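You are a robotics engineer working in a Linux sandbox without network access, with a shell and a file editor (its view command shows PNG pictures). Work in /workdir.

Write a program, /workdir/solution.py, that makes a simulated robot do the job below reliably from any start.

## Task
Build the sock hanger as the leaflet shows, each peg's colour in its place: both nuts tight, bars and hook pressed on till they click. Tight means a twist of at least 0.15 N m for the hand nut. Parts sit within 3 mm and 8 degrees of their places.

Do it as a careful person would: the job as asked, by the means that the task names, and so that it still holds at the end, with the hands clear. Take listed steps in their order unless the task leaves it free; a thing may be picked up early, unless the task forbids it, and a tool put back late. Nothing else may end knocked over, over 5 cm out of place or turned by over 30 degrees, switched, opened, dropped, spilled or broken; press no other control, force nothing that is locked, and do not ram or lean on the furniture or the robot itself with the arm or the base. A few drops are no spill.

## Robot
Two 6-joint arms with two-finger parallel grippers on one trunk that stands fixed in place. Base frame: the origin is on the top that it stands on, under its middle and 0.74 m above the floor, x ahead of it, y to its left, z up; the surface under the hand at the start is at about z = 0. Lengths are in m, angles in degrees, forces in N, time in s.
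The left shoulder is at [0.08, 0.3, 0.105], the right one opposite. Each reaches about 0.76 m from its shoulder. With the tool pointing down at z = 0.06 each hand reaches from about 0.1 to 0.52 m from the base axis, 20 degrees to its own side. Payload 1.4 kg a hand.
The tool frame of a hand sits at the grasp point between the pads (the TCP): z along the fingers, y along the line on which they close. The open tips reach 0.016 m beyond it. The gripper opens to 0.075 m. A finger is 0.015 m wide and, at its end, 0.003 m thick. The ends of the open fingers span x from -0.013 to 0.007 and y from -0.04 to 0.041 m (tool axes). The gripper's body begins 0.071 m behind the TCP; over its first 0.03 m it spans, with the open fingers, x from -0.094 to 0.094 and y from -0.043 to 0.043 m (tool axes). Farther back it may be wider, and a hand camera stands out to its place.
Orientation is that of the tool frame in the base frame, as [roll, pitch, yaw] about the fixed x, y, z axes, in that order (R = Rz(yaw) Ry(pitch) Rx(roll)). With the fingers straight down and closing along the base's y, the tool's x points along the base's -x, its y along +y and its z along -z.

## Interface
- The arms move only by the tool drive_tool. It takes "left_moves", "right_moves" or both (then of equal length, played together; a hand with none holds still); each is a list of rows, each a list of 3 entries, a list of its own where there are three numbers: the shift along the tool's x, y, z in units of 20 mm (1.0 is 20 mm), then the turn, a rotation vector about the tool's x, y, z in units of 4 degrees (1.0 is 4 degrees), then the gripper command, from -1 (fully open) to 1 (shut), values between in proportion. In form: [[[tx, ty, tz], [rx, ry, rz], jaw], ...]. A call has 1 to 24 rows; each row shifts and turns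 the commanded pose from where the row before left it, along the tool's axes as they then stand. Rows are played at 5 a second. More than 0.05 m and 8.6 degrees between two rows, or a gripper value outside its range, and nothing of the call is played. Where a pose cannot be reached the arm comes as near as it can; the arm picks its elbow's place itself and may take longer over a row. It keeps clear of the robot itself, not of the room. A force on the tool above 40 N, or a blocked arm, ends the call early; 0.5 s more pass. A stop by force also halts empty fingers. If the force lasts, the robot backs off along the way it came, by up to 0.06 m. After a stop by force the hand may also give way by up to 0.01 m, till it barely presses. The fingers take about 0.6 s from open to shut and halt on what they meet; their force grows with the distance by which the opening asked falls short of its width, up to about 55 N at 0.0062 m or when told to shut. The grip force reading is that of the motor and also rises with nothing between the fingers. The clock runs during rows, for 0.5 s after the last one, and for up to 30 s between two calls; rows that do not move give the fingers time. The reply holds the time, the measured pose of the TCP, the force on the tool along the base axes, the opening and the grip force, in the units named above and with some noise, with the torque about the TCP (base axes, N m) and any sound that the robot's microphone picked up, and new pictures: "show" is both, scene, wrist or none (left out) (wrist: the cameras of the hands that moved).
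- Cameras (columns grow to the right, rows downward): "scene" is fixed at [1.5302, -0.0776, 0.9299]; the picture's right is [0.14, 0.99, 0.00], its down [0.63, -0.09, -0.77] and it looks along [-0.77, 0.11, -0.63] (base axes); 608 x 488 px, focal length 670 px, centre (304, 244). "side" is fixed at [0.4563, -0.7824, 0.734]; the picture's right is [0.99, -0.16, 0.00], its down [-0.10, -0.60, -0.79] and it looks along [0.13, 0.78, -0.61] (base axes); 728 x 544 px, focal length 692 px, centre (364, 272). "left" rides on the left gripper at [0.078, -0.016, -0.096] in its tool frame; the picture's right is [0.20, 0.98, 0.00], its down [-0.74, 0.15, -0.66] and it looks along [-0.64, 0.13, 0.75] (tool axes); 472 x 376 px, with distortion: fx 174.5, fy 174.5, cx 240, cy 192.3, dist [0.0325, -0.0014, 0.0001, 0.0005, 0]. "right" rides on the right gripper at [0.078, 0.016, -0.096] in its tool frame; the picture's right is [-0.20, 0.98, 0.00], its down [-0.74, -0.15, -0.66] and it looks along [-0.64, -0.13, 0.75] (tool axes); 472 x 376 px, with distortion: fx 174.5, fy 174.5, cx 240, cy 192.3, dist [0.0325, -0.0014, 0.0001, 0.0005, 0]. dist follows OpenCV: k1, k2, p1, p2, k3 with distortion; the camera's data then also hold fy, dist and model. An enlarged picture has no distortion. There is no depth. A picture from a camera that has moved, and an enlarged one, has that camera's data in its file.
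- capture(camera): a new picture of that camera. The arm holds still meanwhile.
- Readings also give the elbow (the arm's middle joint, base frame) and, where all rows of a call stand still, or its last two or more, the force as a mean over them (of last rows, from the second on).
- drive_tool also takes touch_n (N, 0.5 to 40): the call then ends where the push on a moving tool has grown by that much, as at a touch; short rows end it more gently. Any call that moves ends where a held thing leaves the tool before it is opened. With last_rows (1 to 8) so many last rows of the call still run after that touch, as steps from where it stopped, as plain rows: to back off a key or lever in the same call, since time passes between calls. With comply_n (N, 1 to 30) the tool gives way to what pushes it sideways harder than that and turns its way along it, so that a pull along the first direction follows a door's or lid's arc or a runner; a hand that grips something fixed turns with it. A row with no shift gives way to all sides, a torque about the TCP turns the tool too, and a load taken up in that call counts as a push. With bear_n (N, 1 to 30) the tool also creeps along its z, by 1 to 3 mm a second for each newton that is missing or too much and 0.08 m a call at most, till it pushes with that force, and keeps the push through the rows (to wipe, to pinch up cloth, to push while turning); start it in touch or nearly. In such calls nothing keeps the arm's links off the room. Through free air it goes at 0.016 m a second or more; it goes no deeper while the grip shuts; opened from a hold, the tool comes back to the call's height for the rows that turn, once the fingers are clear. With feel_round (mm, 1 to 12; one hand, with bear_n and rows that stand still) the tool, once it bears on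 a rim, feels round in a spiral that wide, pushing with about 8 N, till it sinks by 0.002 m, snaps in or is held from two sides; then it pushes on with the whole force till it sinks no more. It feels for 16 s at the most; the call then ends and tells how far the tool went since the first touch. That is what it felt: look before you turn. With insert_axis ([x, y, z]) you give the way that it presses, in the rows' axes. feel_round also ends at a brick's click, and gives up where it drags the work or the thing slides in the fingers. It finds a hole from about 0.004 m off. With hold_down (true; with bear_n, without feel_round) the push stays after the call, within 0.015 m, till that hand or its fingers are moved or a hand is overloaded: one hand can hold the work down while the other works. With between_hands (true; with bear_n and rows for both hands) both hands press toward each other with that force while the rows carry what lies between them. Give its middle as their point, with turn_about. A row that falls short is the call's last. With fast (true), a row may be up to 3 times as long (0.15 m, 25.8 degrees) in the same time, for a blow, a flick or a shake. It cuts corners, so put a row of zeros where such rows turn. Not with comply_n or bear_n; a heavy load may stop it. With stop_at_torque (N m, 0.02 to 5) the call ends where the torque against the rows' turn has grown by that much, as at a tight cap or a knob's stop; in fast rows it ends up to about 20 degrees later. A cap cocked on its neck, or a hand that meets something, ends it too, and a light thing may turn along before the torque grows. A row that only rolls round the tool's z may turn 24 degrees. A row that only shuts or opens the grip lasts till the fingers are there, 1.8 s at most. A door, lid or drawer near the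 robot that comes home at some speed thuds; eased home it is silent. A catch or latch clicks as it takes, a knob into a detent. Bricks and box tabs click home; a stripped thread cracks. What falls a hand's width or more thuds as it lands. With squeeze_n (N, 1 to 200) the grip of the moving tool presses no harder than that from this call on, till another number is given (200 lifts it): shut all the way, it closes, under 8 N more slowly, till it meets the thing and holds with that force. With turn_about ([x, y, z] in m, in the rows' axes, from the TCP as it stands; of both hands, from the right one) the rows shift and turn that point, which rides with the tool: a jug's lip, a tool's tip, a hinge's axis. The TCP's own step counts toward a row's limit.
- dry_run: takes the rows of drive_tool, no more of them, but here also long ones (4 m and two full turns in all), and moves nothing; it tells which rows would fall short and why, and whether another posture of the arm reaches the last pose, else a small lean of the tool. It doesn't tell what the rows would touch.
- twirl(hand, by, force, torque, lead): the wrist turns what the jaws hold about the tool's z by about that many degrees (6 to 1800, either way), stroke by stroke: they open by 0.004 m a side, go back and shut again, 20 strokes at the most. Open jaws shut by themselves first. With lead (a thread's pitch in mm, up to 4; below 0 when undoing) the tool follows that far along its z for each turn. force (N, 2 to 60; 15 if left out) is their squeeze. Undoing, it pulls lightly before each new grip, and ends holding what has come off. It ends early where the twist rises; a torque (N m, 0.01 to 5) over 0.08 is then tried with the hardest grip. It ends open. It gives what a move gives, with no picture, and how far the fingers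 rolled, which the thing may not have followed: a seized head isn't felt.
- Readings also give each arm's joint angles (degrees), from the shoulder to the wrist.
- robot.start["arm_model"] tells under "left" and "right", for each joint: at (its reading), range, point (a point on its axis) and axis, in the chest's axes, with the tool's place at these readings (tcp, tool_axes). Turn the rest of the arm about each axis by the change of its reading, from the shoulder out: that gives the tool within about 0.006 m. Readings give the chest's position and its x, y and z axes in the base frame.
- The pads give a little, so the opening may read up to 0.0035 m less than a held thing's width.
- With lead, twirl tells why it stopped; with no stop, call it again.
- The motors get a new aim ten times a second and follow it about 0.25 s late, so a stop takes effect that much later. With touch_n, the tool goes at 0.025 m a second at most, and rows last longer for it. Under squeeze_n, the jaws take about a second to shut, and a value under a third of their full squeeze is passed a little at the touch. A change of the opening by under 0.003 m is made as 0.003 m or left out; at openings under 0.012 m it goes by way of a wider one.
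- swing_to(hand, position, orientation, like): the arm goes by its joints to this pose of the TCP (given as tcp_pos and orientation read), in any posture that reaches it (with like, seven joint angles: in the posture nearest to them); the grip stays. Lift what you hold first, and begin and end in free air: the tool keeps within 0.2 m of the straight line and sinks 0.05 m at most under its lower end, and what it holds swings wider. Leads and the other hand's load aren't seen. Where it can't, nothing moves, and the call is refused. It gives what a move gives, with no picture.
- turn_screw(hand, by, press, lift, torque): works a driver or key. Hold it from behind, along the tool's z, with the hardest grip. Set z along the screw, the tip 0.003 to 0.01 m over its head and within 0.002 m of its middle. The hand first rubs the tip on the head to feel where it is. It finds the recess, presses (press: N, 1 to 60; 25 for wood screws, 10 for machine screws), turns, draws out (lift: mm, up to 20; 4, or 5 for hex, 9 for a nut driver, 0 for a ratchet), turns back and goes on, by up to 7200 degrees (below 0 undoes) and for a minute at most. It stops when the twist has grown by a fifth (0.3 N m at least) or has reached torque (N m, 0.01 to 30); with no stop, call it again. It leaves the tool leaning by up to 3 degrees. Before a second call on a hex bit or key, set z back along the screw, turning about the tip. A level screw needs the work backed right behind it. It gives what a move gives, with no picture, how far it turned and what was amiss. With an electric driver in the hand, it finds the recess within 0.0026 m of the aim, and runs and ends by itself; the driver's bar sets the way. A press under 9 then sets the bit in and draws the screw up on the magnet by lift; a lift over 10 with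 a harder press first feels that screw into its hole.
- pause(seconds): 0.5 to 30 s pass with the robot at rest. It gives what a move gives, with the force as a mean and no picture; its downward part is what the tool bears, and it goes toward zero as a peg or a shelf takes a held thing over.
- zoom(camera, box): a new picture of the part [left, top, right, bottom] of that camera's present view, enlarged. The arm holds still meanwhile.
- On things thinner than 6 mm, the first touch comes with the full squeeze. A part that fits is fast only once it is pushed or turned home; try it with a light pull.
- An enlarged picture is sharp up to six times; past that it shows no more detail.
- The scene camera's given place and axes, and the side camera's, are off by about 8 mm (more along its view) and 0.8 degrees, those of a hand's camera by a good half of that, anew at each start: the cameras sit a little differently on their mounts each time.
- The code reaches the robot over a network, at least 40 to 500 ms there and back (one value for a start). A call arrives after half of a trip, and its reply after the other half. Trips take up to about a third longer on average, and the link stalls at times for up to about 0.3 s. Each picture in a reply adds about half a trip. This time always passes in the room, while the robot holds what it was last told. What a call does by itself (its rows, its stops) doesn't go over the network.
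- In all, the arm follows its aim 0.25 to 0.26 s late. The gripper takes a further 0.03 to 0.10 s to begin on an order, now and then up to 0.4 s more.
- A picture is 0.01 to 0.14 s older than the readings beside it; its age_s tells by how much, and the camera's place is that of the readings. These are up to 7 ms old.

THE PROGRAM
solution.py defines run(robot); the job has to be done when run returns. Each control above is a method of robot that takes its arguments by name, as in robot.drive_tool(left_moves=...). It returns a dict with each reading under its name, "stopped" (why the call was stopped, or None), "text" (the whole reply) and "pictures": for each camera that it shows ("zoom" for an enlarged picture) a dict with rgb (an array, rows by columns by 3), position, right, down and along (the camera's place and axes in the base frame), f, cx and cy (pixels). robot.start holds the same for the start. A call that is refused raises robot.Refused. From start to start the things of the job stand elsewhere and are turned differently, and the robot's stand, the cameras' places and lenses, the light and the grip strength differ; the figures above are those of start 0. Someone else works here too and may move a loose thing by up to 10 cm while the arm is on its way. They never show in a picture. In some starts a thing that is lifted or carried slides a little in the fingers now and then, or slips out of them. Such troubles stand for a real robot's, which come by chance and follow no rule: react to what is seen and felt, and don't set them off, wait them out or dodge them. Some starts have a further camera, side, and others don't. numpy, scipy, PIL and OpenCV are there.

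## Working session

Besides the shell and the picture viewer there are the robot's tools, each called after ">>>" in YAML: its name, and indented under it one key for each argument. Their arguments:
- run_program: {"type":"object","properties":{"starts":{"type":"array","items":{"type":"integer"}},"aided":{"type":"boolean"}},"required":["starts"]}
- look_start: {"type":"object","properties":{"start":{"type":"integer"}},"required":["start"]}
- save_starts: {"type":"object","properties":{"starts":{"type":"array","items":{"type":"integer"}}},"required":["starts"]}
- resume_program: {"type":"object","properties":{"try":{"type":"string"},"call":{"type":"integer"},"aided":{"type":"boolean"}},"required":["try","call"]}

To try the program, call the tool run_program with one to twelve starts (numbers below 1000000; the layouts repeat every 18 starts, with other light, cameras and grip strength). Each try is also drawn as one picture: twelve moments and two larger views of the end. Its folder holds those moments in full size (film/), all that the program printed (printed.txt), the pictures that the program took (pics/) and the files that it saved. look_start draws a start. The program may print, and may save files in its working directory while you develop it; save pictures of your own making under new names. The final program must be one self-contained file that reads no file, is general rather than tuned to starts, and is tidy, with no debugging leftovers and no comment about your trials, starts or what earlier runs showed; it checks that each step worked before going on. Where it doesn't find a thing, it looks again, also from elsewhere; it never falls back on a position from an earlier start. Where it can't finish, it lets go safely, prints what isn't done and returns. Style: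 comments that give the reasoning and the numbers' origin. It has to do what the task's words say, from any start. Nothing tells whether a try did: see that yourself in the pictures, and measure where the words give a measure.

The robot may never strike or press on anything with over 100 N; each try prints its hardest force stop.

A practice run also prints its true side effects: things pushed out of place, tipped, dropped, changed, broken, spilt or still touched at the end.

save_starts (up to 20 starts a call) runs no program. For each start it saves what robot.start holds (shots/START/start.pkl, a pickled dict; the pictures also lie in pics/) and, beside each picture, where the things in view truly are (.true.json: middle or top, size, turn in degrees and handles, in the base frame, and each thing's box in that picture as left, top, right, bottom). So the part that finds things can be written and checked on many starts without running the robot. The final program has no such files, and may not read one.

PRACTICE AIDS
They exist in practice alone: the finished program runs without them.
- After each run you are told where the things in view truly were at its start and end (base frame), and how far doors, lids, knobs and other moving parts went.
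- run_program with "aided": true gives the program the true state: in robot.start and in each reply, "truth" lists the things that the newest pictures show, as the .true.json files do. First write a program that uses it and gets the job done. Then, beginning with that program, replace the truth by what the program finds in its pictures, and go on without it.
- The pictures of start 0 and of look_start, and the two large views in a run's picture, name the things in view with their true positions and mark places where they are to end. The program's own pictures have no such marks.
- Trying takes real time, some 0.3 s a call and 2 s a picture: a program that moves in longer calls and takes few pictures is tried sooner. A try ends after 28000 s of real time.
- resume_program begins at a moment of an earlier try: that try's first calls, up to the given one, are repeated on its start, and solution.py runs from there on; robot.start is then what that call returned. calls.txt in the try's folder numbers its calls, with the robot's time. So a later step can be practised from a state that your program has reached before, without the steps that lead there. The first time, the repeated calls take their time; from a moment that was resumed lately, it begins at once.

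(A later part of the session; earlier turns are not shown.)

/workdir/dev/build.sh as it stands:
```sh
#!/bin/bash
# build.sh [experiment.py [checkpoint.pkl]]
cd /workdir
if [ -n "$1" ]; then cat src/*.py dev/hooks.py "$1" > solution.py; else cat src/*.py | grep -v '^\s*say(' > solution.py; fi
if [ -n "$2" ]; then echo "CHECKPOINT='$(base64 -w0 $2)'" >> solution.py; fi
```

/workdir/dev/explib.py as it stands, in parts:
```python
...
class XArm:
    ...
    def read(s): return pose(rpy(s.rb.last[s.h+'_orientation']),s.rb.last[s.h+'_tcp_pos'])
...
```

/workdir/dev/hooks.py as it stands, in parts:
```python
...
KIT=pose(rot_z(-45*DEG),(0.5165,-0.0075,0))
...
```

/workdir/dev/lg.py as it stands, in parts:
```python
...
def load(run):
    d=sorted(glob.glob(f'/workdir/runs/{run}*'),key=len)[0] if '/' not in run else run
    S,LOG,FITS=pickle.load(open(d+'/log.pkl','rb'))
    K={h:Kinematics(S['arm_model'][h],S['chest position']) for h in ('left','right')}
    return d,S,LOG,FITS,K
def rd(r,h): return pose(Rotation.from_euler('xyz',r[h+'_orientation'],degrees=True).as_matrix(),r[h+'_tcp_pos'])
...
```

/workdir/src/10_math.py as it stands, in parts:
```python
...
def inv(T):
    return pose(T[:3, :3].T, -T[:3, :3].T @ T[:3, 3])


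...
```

```bash
cd /workdir && export OMP_NUM_THREADS=1 OPENBLAS_NUM_THREADS=1 && dev/build.sh && python3 - <<'E'
exec(open('/workdir/dev/lg.py').read())
d,S,LOG,FF,K=load('057_start8')
for n,name,kw,r,note in LOG:
    if 435<=n<=447 and name!='zoom': print(n,name,round(r['time'],1),((inv(KIT)@rd(r,'right'))[:3,3]*1e3).round(),(inv(KIT)@rd(r,'right'))[:3,2].round(2),r['right_grip_width'],r['right_grasp_force'],r['right_wrist_force'],r['stopped'])
E
source dev/tv.sh; tv 057_start8 434 446; cat src/40_kinematics.py | sed -n 1,98p; sed -n 24,50p src/50_things.py
```

```text
435 drive_tool 675.6 [ 397. -103.   74.] [ 0.58  0.63 -0.52] 0.034 0.0 [9.7, -0.8, 0.4] None
438 drive_tool 678.3 [ 399. -103.   40.] [ 0.51  0.62 -0.6 ] 0.034 0.1 [-12.5, 2.6, -0.7] None
439 pause 679.9 [ 400. -102.   42.] [ 0.51  0.62 -0.59] 0.034 0.0 [-6.1, 0.5, -0.1] None
441 swing_to 681.2 [ 398. -100.   40.] [ 0.51  0.61 -0.61] 0.034 0.1 [-3.9, -0.5, -0.4] None
442 swing_to 682.2 [ 395. -100.   38.] [ 0.5   0.61 -0.62] 0.034 0.7 [5.0, -2.4, 0.8] None
443 drive_tool 685.0 [393. -98.  48.] [ 0.5   0.62 -0.6 ] 0.0002 0.1 [1.2, -0.5, 0.4] None
444 drive_tool 685.9 [393. -98.  48.] [ 0.5   0.62 -0.6 ] 0.0002 0.2 [2.7, -0.5, -0.2] None
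445 drive_tool 687.1 [393. -98.  46.] [ 0.5   0.62 -0.61] 0.0332 0.1 [4.6, -1.6, -0.1] None
446 drive_tool 688.5 [397. -95.  80.] [ 0.52  0.64 -0.57] 0.0332 0.1 [-3.2, 0.6, -1.6] None
[434 664s] fit 977 0.53/567 BAD[0.97, 0.74, 0.68, 0.38, 0.39] bar:0.6,2.6(0.53/567) cpu0.1
[434 664s] roll [14.56 -6.27  7.44 -7.43]
[434 664s] FOUND [405.  -7.  14.] lean 176 yaw -183
[434 664s] plan bar 94.8 14 [('right', [405.0, -7.0, 14.0], (48, 83), 38), ('right', [-44.0, -241.0, 17.0], (48, 115), 133)]
[442 682s]   grip [ 0.21 -0.73 -0.54]
[444 686s] TROUBLE the jaws did not close on the bar


# ---------------------------------------------------------------- kinematics

# Link lengths (m), worked out from the joint axes in arm_model.
SHOULDER, UPPER_ARM, FOREARM, WRIST = 0.02, 0.264, 0.25224, 0.0739
FOREARM_BEND = 13.76 * DEG
TCP_FROM_WRIST = np.array([0.044, 0.0, 0.1664])


def turns(axis, angles):
    """Rotation matrices about x, y or z (0, 1, 2) for an array of angles."""
    out = np.zeros(np.shape(angles) + (3, 3))
    i, j = (axis + 1) % 3, (axis + 2) % 3
    out[..., axis, axis] = 1
    out[..., i, i] = out[..., j, j] = np.cos(angles)
    out[..., j, i], out[..., i, j] = np.sin(angles), -np.sin(angles)
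    return out


def poses(rot, pos):
    rot, pos = np.asarray(rot), np.asarray(pos, float)
    out = np.zeros(np.broadcast_shapes(rot.shape[:-2], pos.shape[:-1]) + (4, 4))
    out[..., :3, :3], out[..., :3, 3], out[..., 3, 3] = rot, pos, 1
    return out


def pointing(heading, tilt, roll=0.0):
    """Tool axes for fingers that lean out of the vertical by `tilt`, toward `heading`."""
    return turns(2, heading) @ turns(1, np.pi - np.asarray(tilt)) @ turns(2, roll)


def crook(q):
    """How far the elbow is from straight."""
    return q[..., 2] - FOREARM_BEND


class Kinematics:
    """Joint vectors hold the six real joints (radians): swing, shoulder, elbow, wrist pitch,
    wrist yaw and roll, signed alike for both arms. All methods take batches."""

    REAL = [0, 1, 3, 4, 5, 6]
    ZERO = np.array([0, 0, 0, 0, 90, 0])

    def __init__(self, model, chest):
        mirror = np.sign(model['axis'][0][2])
        self.signs = np.array([mirror, 1, 1, 1, mirror, mirror])
        self.base = np.add(chest, [*model['point'][0][:2], model['point'][1][2]]).round(3)
        self.low, self.high = np.sort([self.from_reading(side) for side in np.transpose(model['range'])], 0)

    def from_reading(self, angles):
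        return (np.asarray(angles, float)[self.REAL] - self.ZERO) * self.signs * DEG

    def to_reading(self, q):
        return np.insert(q / DEG * self.signs + self.ZERO, 2, 0.0).tolist()

    def chain(self, q):
        """The tool's pose, a point on each joint's axis, and each axis."""
        q = np.moveaxis(np.asarray(q, float), -1, 0)
        swing = turns(2, q[0])
        links = [swing @ turns(1, a) for a in (q[1], q[1] + q[2] - FOREARM_BEND, q[1] + q[2] + q[3])]
        points = [self.base + 0 * swing[..., 0], self.base + SHOULDER * swing[..., 0]]
        for link, length in zip(links, (UPPER_ARM, FOREARM, WRIST)):
            points.append(points[-1] + length * link[..., 2])
        rot = links[2] @ turns(0, q[4]) @ turns(2, q[5])
        axes = [swing[..., 2]] + 3 * [swing[..., 1]] + [links[2][..., 0], rot[..., 2]]
        return poses(rot, points[-1] + rot @ TCP_FROM_WRIST), np.stack(points + points[-1:], -2), np.stack(axes, -2)

    def tool(self, q):
        return self.chain(q)[0]

    def jacobian(self, q, point=None):
        """Shift of a point on the tool (the TCP if left out) and turn, per radian of each joint."""
        T, points, axes = self.chain(q)
        return np.r_[np.cross(axes, (T[:3, 3] if point is None else point) - points).T, axes.T]

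    def joints(self, T):
        """The elbow-up posture for a tool pose; NaN where the arm is too short."""
        rot = T[..., :3, :3]
        wrist = T[..., :3, 3] - rot @ TCP_FROM_WRIST - self.base
        swing = np.arctan2(wrist[..., 1], wrist[..., 0])
        rot = turns(2, -swing) @ rot
        pitch = np.arctan2(rot[..., 0, 2], rot[..., 2, 2]) % (2 * math.pi)
        yaw, roll = -np.arcsin(np.clip(rot[..., 1, 2], -1, 1)), np.arctan2(rot[..., 1, 0], rot[..., 1, 1])
        out = np.hypot(wrist[..., 0], wrist[..., 1]) - SHOULDER - WRIST * np.sin(pitch)
        up = wrist[..., 2] - WRIST * np.cos(pitch)
        cosine = (out ** 2 + up ** 2 - UPPER_ARM ** 2 - FOREARM ** 2) / (2 * UPPER_ARM * FOREARM)
        bend = np.arccos(np.where(np.abs(cosine) < 1, cosine, np.nan))
        shoulder = np.arctan2(out, up) - np.arctan2(FOREARM * np.sin(bend), UPPER_ARM + FOREARM * np.cos(bend))
        elbow = bend + FOREARM_BEND
        return np.stack([swing, shoulder, elbow, pitch - shoulder - elbow, yaw, roll], -1)

    def margin(self, q):
        """How far the nearest joint is from its stop (radians). A straight elbow counts as one, and so does
        the wrist's fold: where its pitch and yaw add up to over 145 degrees, the pitch stays short of its aim."""
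        fold = np.abs(q[..., 3:5]).sum(-1)
        room = np.minimum(np.minimum(q - self.low, self.high - q).min(-1), np.minimum(crook(q) - 12 * DEG, 142 * DEG - fold))
        return np.nan_to_num(room, nan=-1.0)
def tray_shape():
    solids = [box(about(0, 740), about(0, 255), (-3, MAT_TOP), 'mat', 3.5),
              box((-600, 470), (-450, 190), (-5, 0), 'table', lines='none')]
    for side in (-1, 1):
        block = about(side * 107.5, 16.2)
        solids += [box(block, about(0, 40.2), (MAT_TOP, SPINE_TOP - BEAM), 'wood', 0.5),
                   box(block, (10.35, 20.1), (71, 84), 'wood', 0.5), box(block, (-20.1, -10.35), (71, 84), 'wood', 0.5),
                   box((211.7, 358), about(side * 45, 10.6), (MAT_TOP, RAIL_TOP), 'wood', 0.5)]
        solids += [box(about(x, 20), (side * 118, side * 109.8), (MAT_TOP, 74), 'wood', 0.5) for x in RACK_ROWS]
    return Shape(solids + [box(about(x, 20.2), about(0, 236), (68, RACK_TOP), 'wood', 0.5) for x in RACK_ROWS])


def spine_shape():
    solids = [box(about(0, 323), about(0, 20.6), (-BEAM, 0), 'white', 1.9)]
    for side in (-1, 1):
        solids += eye(about(side * SPINE_EYE, 19.4), about(0, 25.4), (-BEAM, 0), 3.7, 'white')
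        x = side * STUD
        solids += [rod((x, 0, 0), (x, 0, 22.2), 2.9, 'brass'), rod((x, 0, 22.2), (x, 0, STUD_HEIGHT), 2.9, 'brass', 2)]
        for x in side * np.array(TENONS):
            solids += [box(about(x, 8), about(0, 8), (-1, 8), 'white', lines='outline'),
                       taper(about(x, 8), about(0, 8), 8, about(x, 6.3), about(0, 6.3), TENON_HEIGHT, 'white')]
    return Shape(solids)


def bar_shape():
    solids = [box(about(0, 12.9), about(0, 140), (0, BEAM), 'teal', 1.6),
              box(about(0, 17), about(0, 16.3), (0, BEAM), 'teal', 0.7)]
```

```bash
cd /workdir; ls; md5sum solution.py dev/final_055.py; wc -l solution.py src/*; python3 dev/lint.py
```

```text
dev
pics
runs
shots
solution.py
src
start0
view
ee24aba3b09891a14d13e64f45a5efa9  solution.py
4431a2078ccbacc58dd930a97003c3f7  dev/final_055.py
  2892 solution.py
   108 src/10_math.py
   137 src/20_shape.py
   345 src/30_vision.py
    98 src/40_kinematics.py
   132 src/50_things.py
   324 src/60_arm.py
   239 src/70_cell.py
   525 src/75_finding.py
   712 src/80_handling.py
   298 src/85_job.py
  5810 total
unused local sweep tool
unused local sweep count
long 2213 134
2893 lines
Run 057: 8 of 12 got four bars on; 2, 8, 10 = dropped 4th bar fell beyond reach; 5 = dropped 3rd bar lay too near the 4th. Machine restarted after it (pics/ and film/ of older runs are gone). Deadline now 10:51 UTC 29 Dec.
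```

```bash
cd /workdir; cat src/80_handling.py | sed -n 1,380p
```

```text
# ---------------------------------------------------------------- taking and placing

def opening_for(width):
    return max(width + 14 * MM, 0.02)


class Hold:
    """A way to hold a part, in the part's frame: the tool's pose once the jaws are shut (T), while they are
    open (reach) and, unless it comes from above, before it goes in (hover); and the part's width there."""

    def __init__(self, T, width, cost=0.0, reach=None, hover=None):
        self.T, self.width, self.cost, self.hover = T, width, cost, hover
        self.reach, self.opening = T if reach is None else reach, opening_for(width)


def fingertip(point, heading, tilt):
    """The tool's pose that has the fingers' lowest corner at this point (mm)."""
    return pose(pointing(heading * DEG, tilt * DEG), point * MM) @ shift(-6 * MM, 0, -TIP * MM)


def grasp(point, heading, tilt):
    """Steep fingers cover more of a part when their corner lies back a little, flat ones when it lies ahead."""
    return fingertip(point + rot_z(heading * DEG)[:, 0] * 0.2 * (tilt - 45), heading, tilt)


def places(x, y, z, turns=(0, 180)):
    return [pose(rot_z(turn * DEG), np.array([x, y, z]) * MM) for turn in turns]


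def holds(point, width, headings, cost=0.0, askew=(0,), tilts=range(11, 72, 3)):
    """Holds at a point of a part. Coming a little askew adds to the reach; the jaws then turn the part."""
    return [Hold(grasp(point, h, t), width * MM, cost + 0.03 * abs(t - 35) + 0.15 * abs(a), grasp(point, h + a, t))
            for h in headings for a in askew for t in tilts]


def leaflet_holds():
    """Holds on the board's top edge, with the fingers slanting along it. The hand's camera then hangs only
    3 mm behind the board, so the hand comes rolled away from it and straightens as it goes down.
    Where the arm is too short for a wide approach, a narrower one will do."""
    out = []
    for tilt, x, (roll, height) in itertools.product(range(38, 76, 3), range(-40, 71, 10), ((25, 55), (15, 40))):
        T = pose(pointing(0, tilt * DEG), np.array([x, -BOARD / 2, LEAFLET_SLOPE - 12]) * MM)
        hover = shift(z=height * MM) @ T @ pose(rot_y(-10 * DEG) @ rot_z(-roll * DEG))
        cost = 0.02 * abs(x) + 0.02 * abs(tilt - 56) + 0.2 * max(0, x - 40)  # held far off its middle, it may swing
        out.append(Hold(LEAFLET_BOARD @ T, BOARD * MM, cost + 2 * (roll < 25), hover=LEAFLET_BOARD @ hover))
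        out[-1].opening = 0.045
    return out


def bar_holds():
    """Beside the hub, so that the fingers stay clear of the spine, or by an eye where the arm is too short
    for that. With flat fingers on an eye, the hand's camera looks along the bar and can't see the hub."""
    out = []
    for side, (y, width, askew) in itertools.product((-1, 1), ((26, 12.9, 6), (37, 12.9, 6), (48, 12.9, 6), (85, 19.7, 18))):
        for tilts, cost in ((range(11, 51, 3), y / 60), (range(53, 72, 3), y / 60 + 1.5 * (y > BAR_EYE))):
            out += holds(np.array([0, side * y, 2]), width, [-side * 90], cost, range(-askew, askew + 1, 3), tilts)
    return out


def peg_holds():
    """The flatter the fingers, the more a pull on them bends the wrist. That can wedge a peg in its slot
    if it tips the peg across its width, where it has least play."""
    point, askew = np.array([0, 0, 2]), (0, -5, 5)
    narrow = holds(point, 13.7, (-90, 90), askew=askew)
    for hold in narrow:
        hold.cost += 0.6 * max(0.0, 121 - lean_of(hold.T) / DEG)
    return narrow + holds(point, 23.6, (0, 180), askew=askew, tilts=range(11, 81, 3))


def round_holds(floor, width, headings=range(0, 360, 10)):
    return holds(np.array([0, 0, floor]), width, headings)


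HOLDS = {'bar': bar_holds(), 'post': round_holds(22, 15), 'nut': round_holds(8, 22), 'leaflet': leaflet_holds(),
         'hook': round_holds(4, 22, [h + turn for h in (0, 180) for turn in range(-30, 31, 10)]),
         **dict.fromkeys(COLOURS, peg_holds())}
PRESS_HOLDS = {'bar': [Hold(grasp(np.array([0, 0, 5]), heading, tilt), 17 * MM, 0.12 * abs(tilt))
                       for heading in (-90, 90) for tilt in range(-12, 66, 3)], 'hook': HOLDS['hook']}

# Where a fallen part can be pinched: a point (mm), the line along which the jaws close, and the width there.
ALL_ROUND = turns(2, np.arange(0, 180, 10) * DEG)[:, :, 0]
PINCHES = {'nut': [((0, 0, 15), line, 22) for line in ALL_ROUND] + [((0, 0, 11), UP, NUT_HEIGHT)],
           'post': [((0, 0, 30), line, 15) for line in ALL_ROUND],
           'hook': [((0, 0, 12), line, 22) for line in ALL_ROUND],
           'bar': [((0, y, 7), line, width) for y in (-85, -48, -26, 26, 48, 85)
                   for line, width in (((1, 0, 0), 19.7 if abs(y) > BAR_EYE else 12.9), (UP, BEAM))],
           **dict.fromkeys(COLOURS, [((0, 0, z), line, width)
                                     for z, thick, wide in ((10, 13.7, 23.6), (-13, 10.3, 17.3), (-42, 10.3, 13))
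                                     for line, width in (((1, 0, 0), thick), ((0, 1, 0), wide))])}


def fallen_holds(part, askew=(0,), tilts=range(-42, 67, 3)):
    """Holds from above on a part that lies anyhow, with the fingertips 2 mm off the ground."""
    up, out = part.world()[2, :3], []
    for (point, line, width), side in itertools.product(PINCHES[part.name], (-1, 1)):
        point, line = np.array(point) * MM, side * np.array(line)
        top, slant = unit(up - (up @ line) * line), abs(up @ line)
        tips = cube((0, 0, TIP * MM), (6 * MM, opening_for(width * MM) / 2, 0))
        for tilt in tilts if slant < 0.4 else ():
            T = pose(np.c_[np.cross(line, top), line, top] @ pointing(0, tilt * DEG), point) @ shift(z=(6 - TIP) * MM)
            T[:3, 3] += top * max(0.0, part.shape.lowest(up) + 2 * MM - (apply(T, tips) @ up).min())
            cost = 6 * slant + 0.02 * abs(tilt - 15) + 30 * np.linalg.norm(point - part.shape.middle)
            out += [Hold(T, width * MM, cost + 0.15 * abs(turn), pose(rot_exp(top * turn * DEG), point) @ shift(*-point) @ T)
                    for turn in askew]
    return out


NUT_OPENING = 0.034
APPROACH = 15 * MM
PROUD = {'bar': 7, 'nut': 10, 'hook': 9}  # mm; how far above its place a part may sit before it is driven home
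FAIR_COST = dict.fromkeys(COLOURS, 12)  # a dearer way is compared with ways that change the grip


class Push:
    """An arm that pushes what it grips straight down, at a point, and turns it back if it sits askew."""

    SINKING = 8 * MM  # the foam tray mostly gives way by this much at about 3 N, and then is firm

    def __init__(self, arm, point, askew):
        self.arm, self.start, self.point = arm, shift(*point), apply(inv(arm.hand.T), point)
        self.tool, self.force, self.snapped = pose(rot_z(-askew)) @ inv(self.start) @ arm.hand.T, 0.0, False
        self.most = arm.strength(arm.q, self.point)

    def sunk(self):
        return self.start[2, 3] - apply(self.arm.hand.T, self.point)[2]

    def to(self, force, rock=(0, 0, 0)):
        """Pushes with this force (N), leaning by a rotation vector, and listens for the click."""
        arm = self.arm
        sinking = np.clip(self.sunk(), 0, 2 * self.SINKING) if self.force > 3 < force else min(force / 4, 1) * self.SINKING
        self.force = min(force, self.most)
        arm.bear(self.force * UP, self.point)
        reply = arm.nudge(shift(z=-sinking) @ self.start @ pose(rot_exp(rock)) @ self.tool, free=False)
        self.snapped |= 'snap' in reply.get('heard', '')
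        say('  push', arm.side, round(self.force, 1), (apply(arm.hand.T, self.point) - self.start[:3, 3]) @ KIT[:3, :3] * 1e3, rot_log((arm.hand.T @ inv(self.tool))[:3, :3]) @ KIT[:3, :3] / DEG, arm.force, (arm.aim - arm.q) / DEG if arm.aim is not None else None)
        if reply['stopped']:
            self.most = max(15, 0.93 * self.force)

    def home(self, fast):
        """The least twist on a push fit makes it bind, so the hand rocks round as the force grows."""
        for step in range(28):
            if not self.snapped and not fast:
                self.to(min(7 + 3 * step, 11 + step), rot_z(2.4 * step)[:, 0] * 2 * DEG)
        while self.force > 4:
            self.to(max(4, self.force - 8))


class Station:
    """A pose of a part on a base frame, where it can be taken or left. It goes in straight down,
    first meets the base `entry` above that pose, and is let go `drop` above it."""

    def __init__(self, base, goal, entry=0.0, drop=0.0, cost=0.0, part=None):
        self.base, self.goal, self.entry, self.drop, self.cost, self.part = base, goal, entry, drop, cost, part
        self.rise = entry - drop + APPROACH

    def world(self):
        return self.base.world() @ shift(z=self.drop) @ self.goal

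    def sweep(self, tool, count):
        """Poses through which the tool goes on from here before it lets go."""
        return []


class Pivot(Station):
    """No wrist turns far enough to turn a bar over. So the bar is held by an eye and stood on its other end, right
    side up, at a pitch. Then the hand swings down till its fingers have a slope, and the bar turns in the eased grip."""

    PINCH = shift(z=10 * MM)  # where the pads bear, in the tool's frame

    def __init__(self, spot, pitch, slope, turn=0):
        self.spot, self.pitch, self.slope, self.foot = spot, pitch, slope, spot.goal @ shift(y=-BAR_END * MM)
        goal = self.foot @ pose(rot_x(pitch * DEG)) @ pose(rot_z(turn * DEG), (0, BAR_END * MM, 0))
        super().__init__(spot.base, goal, cost=spot.cost + 4)

    def sweep(self, tool, count):
        """The arc widens, so that the bar's foot is dragged along and can't jam. It ends with the tips 6 mm off the ground."""
        foot, parts = self.base.world() @ self.foot, np.linspace(0, 1, count)
        T = inv(foot) @ tool @ self.PINCH
        arc = turns(0, parts * (4.6 * DEG - math.atan2(T[2, 3], T[1, 3]))) @ T[:3, 3] * (1 + 0.06 * parts[:, None])
        rots = turns(0, parts * (self.slope * DEG - math.atan2(-T[2, 2], -T[1, 2]))) @ T[:3, :3]
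        return foot @ poses(rots, arc) @ inv(self.PINCH)


def slid(load, shift_mm, turn_deg):
    """Covariance of a load's pose in the hand: it can slide and turn along the pads, but hardly across them."""
    rot = load.T[:3, :3].T
    rates = np.block([[rot, rot @ np.cross(np.eye(3), load.T[:3, 3]).T], [np.zeros((3, 3)), rot]])
    return rates @ spread((shift_mm, 0.5, shift_mm), (1, turn_deg, 1)) @ rates.T


def upright(part):
    return lean_of(part.world()) < 35 * DEG


def station_of(part):
    """A peg hangs deep in its slot, and whatever is up on the spine may sit on a stud."""
    if part.name in COLOURS and upright(part):
        deep = PEG_LENGTH - 7
    else:
        deep = 15 * (part.world()[2, 3] > 0.08 or part.name == 'leaflet')
    return Station(part.parent, part.T, deep * MM, part=part)


class Handling(Finder):
    def __init__(self, robot):
        super().__init__(robot)
        self.ends, self.fast = {}, set()  # where each part belongs, and which ones have been driven home
        self.leaflet_home = None  # where the leaflet belongs, while it is away
        self.mishaps = []  # poses of the tool at which the righting of a part went wrong

    # --- planning

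    def strain(self, arm, tools):
        """A cost for working at the first of some poses and passing the others, in batches. It grows near
        a joint's stop, and as the elbow straightens: under some 27 degrees the arm scatters and quivers."""
        joints = arm.joints(tools)
        margins = np.maximum(arm.kin.margin(joints), 1e-9)
        margin = np.minimum(margins[..., 0], margins.min(-1) + 4 * DEG)
        cost = (6 * DEG / margin) ** 2 + (38 * DEG / crook(joints).min(-1)) ** 4
        possible = margins > 1e-9
        for point in arm.extremes:
            possible &= tools[..., 2, :3] @ point + tools[..., 2, 3] > 0
        return np.where(possible.all(-1), cost, np.inf)

    def room_for(self, part, T):
        """The gap between a part, if it were at T, and the other loose things."""
        return min(thing.shape.gap(apply(inv(thing.world()) @ T, SKINS[part.name])).min()
                   for thing in self.things if thing not in (part, self.tray))

    def full_strain(self, arm, station, hold, moved=()):
        """The same for one hold at one station, with a cost for coming near things."""
        T = station.world()
        tool = T @ (hold.reach if station.part else hold.T)
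        hover = arm.hover(tool) if hold.hover is None else T @ hold.hover
        tools = np.array([tool, hover, shift(z=station.rise) @ tool, *station.sweep(tool, 7)])
        cost = self.strain(arm, tools)
        if cost == math.inf or (station.part and station.part.shape.gap(apply(hold.T, arm.skin(hold.width + 4 * MM))).min() < MM):
            return math.inf
        if station.part and not np.allclose(hold.reach, hold.T) and self.room_for(station.part, tool @ inv(hold.T)) < 8 * MM:
            return math.inf  # as the jaws turn the part, it would sweep a neighbour away
        ignore = ([station.part] if station.part else list(moved)) + self.other(arm).bodies()
        gaps = self.gaps(arm, arm.joints(tools), hold.opening, ignore, reach=0.015).min(0)
        if gaps.min() <= 0 or self.gaps(arm, arm.joints(tools[:1]), hold.width, ignore, reach=MM).min() <= 0:
            return math.inf
        cost += 5 * sum(np.linalg.norm(pose_step(mishap, tool) / np.repeat((0.03, 30 * DEG), 3)) < 1 for mishap in self.mishaps)
        # The hand's body and camera, far from the TCP, stray more than the fingers do.
        return cost + max(4 * MM / gaps.min(), 7 * MM / gaps[:len(arm.palm_skin)].min()) ** 2

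    def plan(self, parts, ends, holds, relays=(), arms=None):
        """The cheapest way to bring one of the parts to one of the ends, with up to two changes of grip at
        the relays. Returns its cost and its first leg: arm, start, hold and end. Gaps take long to work out,
        so this is done only along the way that looks best so far."""
        stations = [station_of(part) for part in parts] + ends + list(relays)
        kinds = np.repeat([0, 1, 2], [len(parts), len(ends), len(relays)])
        grips = list(itertools.product(arms or self.arms, holds))
        Ts = np.array([station.world() for station in stations])[:, None]
        tools = np.where(kinds[:, None, None, None], Ts @ [hold.T for hold in holds], Ts @ [hold.reach for hold in holds])
        cost = np.hstack([self.strain(arm, tools[:, :, None]) + 0.1 for arm in arms or self.arms]).astype(np.float32)
        # A peg that is held by its legs goes into nothing, and a bar can pivot only in fingers that come from beyond its end.
        cost[np.ix_([s.entry > 0 and not s.part for s in stations], [hold.T[2, 3] < 0 for _, hold in grips])] = np.inf
        cost[np.ix_([isinstance(s, Pivot) for s in stations], [abs(hold.T[1, 3]) < 0.088 for _, hold in grips])] = np.inf
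        of_station, of_grip = (np.array(costs, np.float32) for costs in ([s.cost for s in stations], [h.cost for _, h in grips]))
        sure = set()
        while len(sure) < 4000:
            to_go, legs = np.where(kinds == 1, of_station, np.inf), []
            for _ in range(3 if len(relays) else 1):
                leaving = cost + to_go[:, None]
                taking = cost + (leaving.min(0) + of_grip)
                legs.append((taking.min(1), taking.argmin(1), leaving.argmin(0)))
                to_go = np.where(kinds == 2, legs[-1][0] + of_station, np.inf)
            total, last, at = min((leg[0][i], count, i) for count, leg in enumerate(legs) for i in range(len(parts)))
            if total == math.inf:
                break
            way = []
            for _, grip, end in legs[last::-1]:
                way += [(at, grip[at]), (end[grip[at]], grip[at])]
                at = way[-1][0]
            if sure.issuperset(way):
                arm, hold = grips[way[0][1]]
                say('plan', parts[0].name, round(total, 1), len(sure), [(grips[g][0].side, (pose_step(self.tray.T, stations[i].world())[:3] * 1e3).round().tolist(), tilt(inv(KIT) @ stations[i].world() @ grips[g][1].T)[:2], round(crook(grips[g][0].joints(shift(z=stations[i].rise) @ stations[i].world() @ (grips[g][1].reach if stations[i].part else grips[g][1].T))) / DEG)) for i, g in way])
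                return total, arm, stations[way[0][0]], hold, stations[way[1][0]]
            for i, grip in set(way) - sure:
                cost[i, grip] = self.full_strain(grips[grip][0], stations[i], grips[grip][1], parts * (len(parts) == 1))
            sure.update(way)
        return (math.inf,)

    def spots(self, name, rot, cost=2.5, lift=0.0):
        """Places, free and open from above, for a part with these axes, turned every way: on the mat and,
        a little dearer, on the bare table where the leaflet stood."""
        rest, ways = pose(rot, (lift - SHAPES[name].lowest(rot[2])) * UP), range(0, 360, 30)
        Ts = np.array([T @ rest for x in range(-340, 341, 40) for y in range(-100, 101, 40) for T in places(x, y, MAT_TOP, ways)])
        outline = (SKINS[name] @ Ts[:, :3, :3].transpose(0, 2, 1) + Ts[:, None, :3, 3]) * (1, 1, 0)
        points = np.hstack([outline + 0.028 * UP, outline + 0.08 * UP])
        gap = np.min([thing.shape.gap(apply(inv(thing.world()) @ self.tray.T, points)).min(1)
                      for thing in self.things if thing.parent not in (arm.hand for arm in self.arms)], 0)
        on_mat = np.all(np.abs(outline[..., :2]) < MAT_MIDST, (1, 2))
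        out = [Station(self.tray, T, cost=cost) for T in Ts[(gap > 0.015) & on_mat]]
        if self.leaflet_home is not None:
            out += [Station(self.tray, inv(self.tray.T) @ self.leaflet_home @ T @ rest, cost=cost + 3)
                    for x in range(-150, 151, 60) for y in (-70, -130) for T in places(x, y, 0, ways)]
        return out

    def relays(self, name):
        """Free places where a part can be left upright for another grip: a rack's slot, or anywhere on the mat."""
        if name not in COLOURS:
            return self.spots(name, np.eye(3))
        taken = [thing.T[:3, 3] for thing in self.things if thing.parent is self.tray and upright(thing)]
        return [Station(self.tray, seat @ turn, PEG_LENGTH * MM, 4 * MM, 6) for seat in SEATS[name] for turn in places(0, 0, 0)
                if np.linalg.norm(taken - seat[:3, 3], axis=1).min() > 0.02]

    def pivots(self, bar):
        """For each arm and some of the holds on an eye, the pivots at which the arm is most at ease."""
        pivots = [Pivot(spot, pitch, slope) for spot in self.spots('bar', np.eye(3)) for pitch in (45, 70) for slope in (55, 90, 125)]
        best = {}
        for hold in fallen_holds(bar, tilts=(-39, 33, 48, 63)):
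            if hold.T[1, 3] > 0.088:
                tools = np.array([pivot.sweep(pivot.world() @ hold.T, 3) for pivot in pivots])
                for arm in self.arms:
                    best.update(dict.fromkeys(np.argsort(self.strain(arm, tools))[:40]))
        return [Pivot(pivots[i].spot, pivots[i].pitch, pivots[i].slope, turn) for i in best for turn in (0, 180)]

    def righting(self, part, ends):
        """A way to stand a fallen part up, perhaps after laying it where that is easier. Failing that, it is
        let go so far turned up that it topples onto its next face; or it is first fetched into the open."""
        T, holds = inv(self.tray.T) @ part.world(), fallen_holds(part)
        if not holds:
            return (math.inf,)
        lean = lean_of(T)
        if part.name == 'bar' and lean > 150 * DEG:
            way = self.plan([part], self.pivots(part), holds, self.spots('bar', rot_y(math.pi), 6, 2 * MM))
            if way[0] < 80:
                return way
        axis = unit(np.cross(T[:3, 2 if 10 * DEG < lean < 150 * DEG else 0], UP))  # a bar is to roll about its length
        ends = ends + self.relays(part.name)
        for angle, lift, cost in ((70, 13, 30), (60, 6, 40)):  # the more it is turned, the lower the hand's body hangs
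            ends += self.spots(part.name, rot_exp(axis * min(angle * DEG, lean)) @ T[:3, :3], cost, lift * MM)
        lying = T[:3, :3] if abs(lean - 90 * DEG) < 12 * DEG else rot_exp(axis * (lean - 90 * DEG)) @ T[:3, :3]
        way = self.plan([part], ends, holds, self.spots(part.name, lying, 6, 2 * MM))
        if way[0] > 80:
            holds = fallen_holds(part, range(-36, 37, 12), range(-42, 67, 6))
            way = min(way, self.plan([part], self.spots(part.name, T[:3, :3], 70, 2 * MM)[::-7], holds), key=lambda way: way[0])
        return way

    def way(self, parts, ends):
        """The next leg for one of the parts (arm, start, hold and end), or nothing if there is none."""
        standing, way = [part for part in parts if upright(part)], (math.inf,)
        if standing:
            name = standing[0].name
            way = self.plan(standing, ends, HOLDS[name])
            if way[0] > FAIR_COST.get(name, 8):
                way = self.plan(standing, ends, HOLDS[name], self.relays(name))
        for part in parts:
            if len(way) == 1 and not (part in standing and station_of(part).entry):
                way = self.righting(part, ends)
        return way[1:]

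    def easiest(self, arm, stations):
        """The station at which the load, as it now is in the hand, can be left with least strain."""
        hold = Hold(inv(arm.load.T), arm.width)
        rough = self.strain(arm, np.reshape([station.world() @ hold.T for station in stations], (-1, 1, 4, 4)))
        likely = [stations[i] for i in np.argsort(rough + [station.cost for station in stations])[:100]]
        _, station = best_of([(-math.inf, None)] + [(-self.full_strain(arm, each, hold) - each.cost, each) for each in likely])
        if station is None:
            raise Trouble(f'there is no place to leave the {arm.load}')
        return station

    # --- taking

    def attach(self, arm, part, hold):
        """The pads centre the part and square it up; along their faces it stays as it lay."""
        miss = pose_step(part.world() @ hold.reach, arm.hand.T) * (1, 0, 1, 0, 1, 0)
        part.T, part.parent, arm.load, arm.held = inv(step_pose(hold.T, miss)), arm.hand, part, arm.width

    def detach(self, arm, parent):
        part, arm.load = arm.load, None
        part.T, part.parent = inv(parent.world()) @ part.world(), parent
        arm.bear()
```

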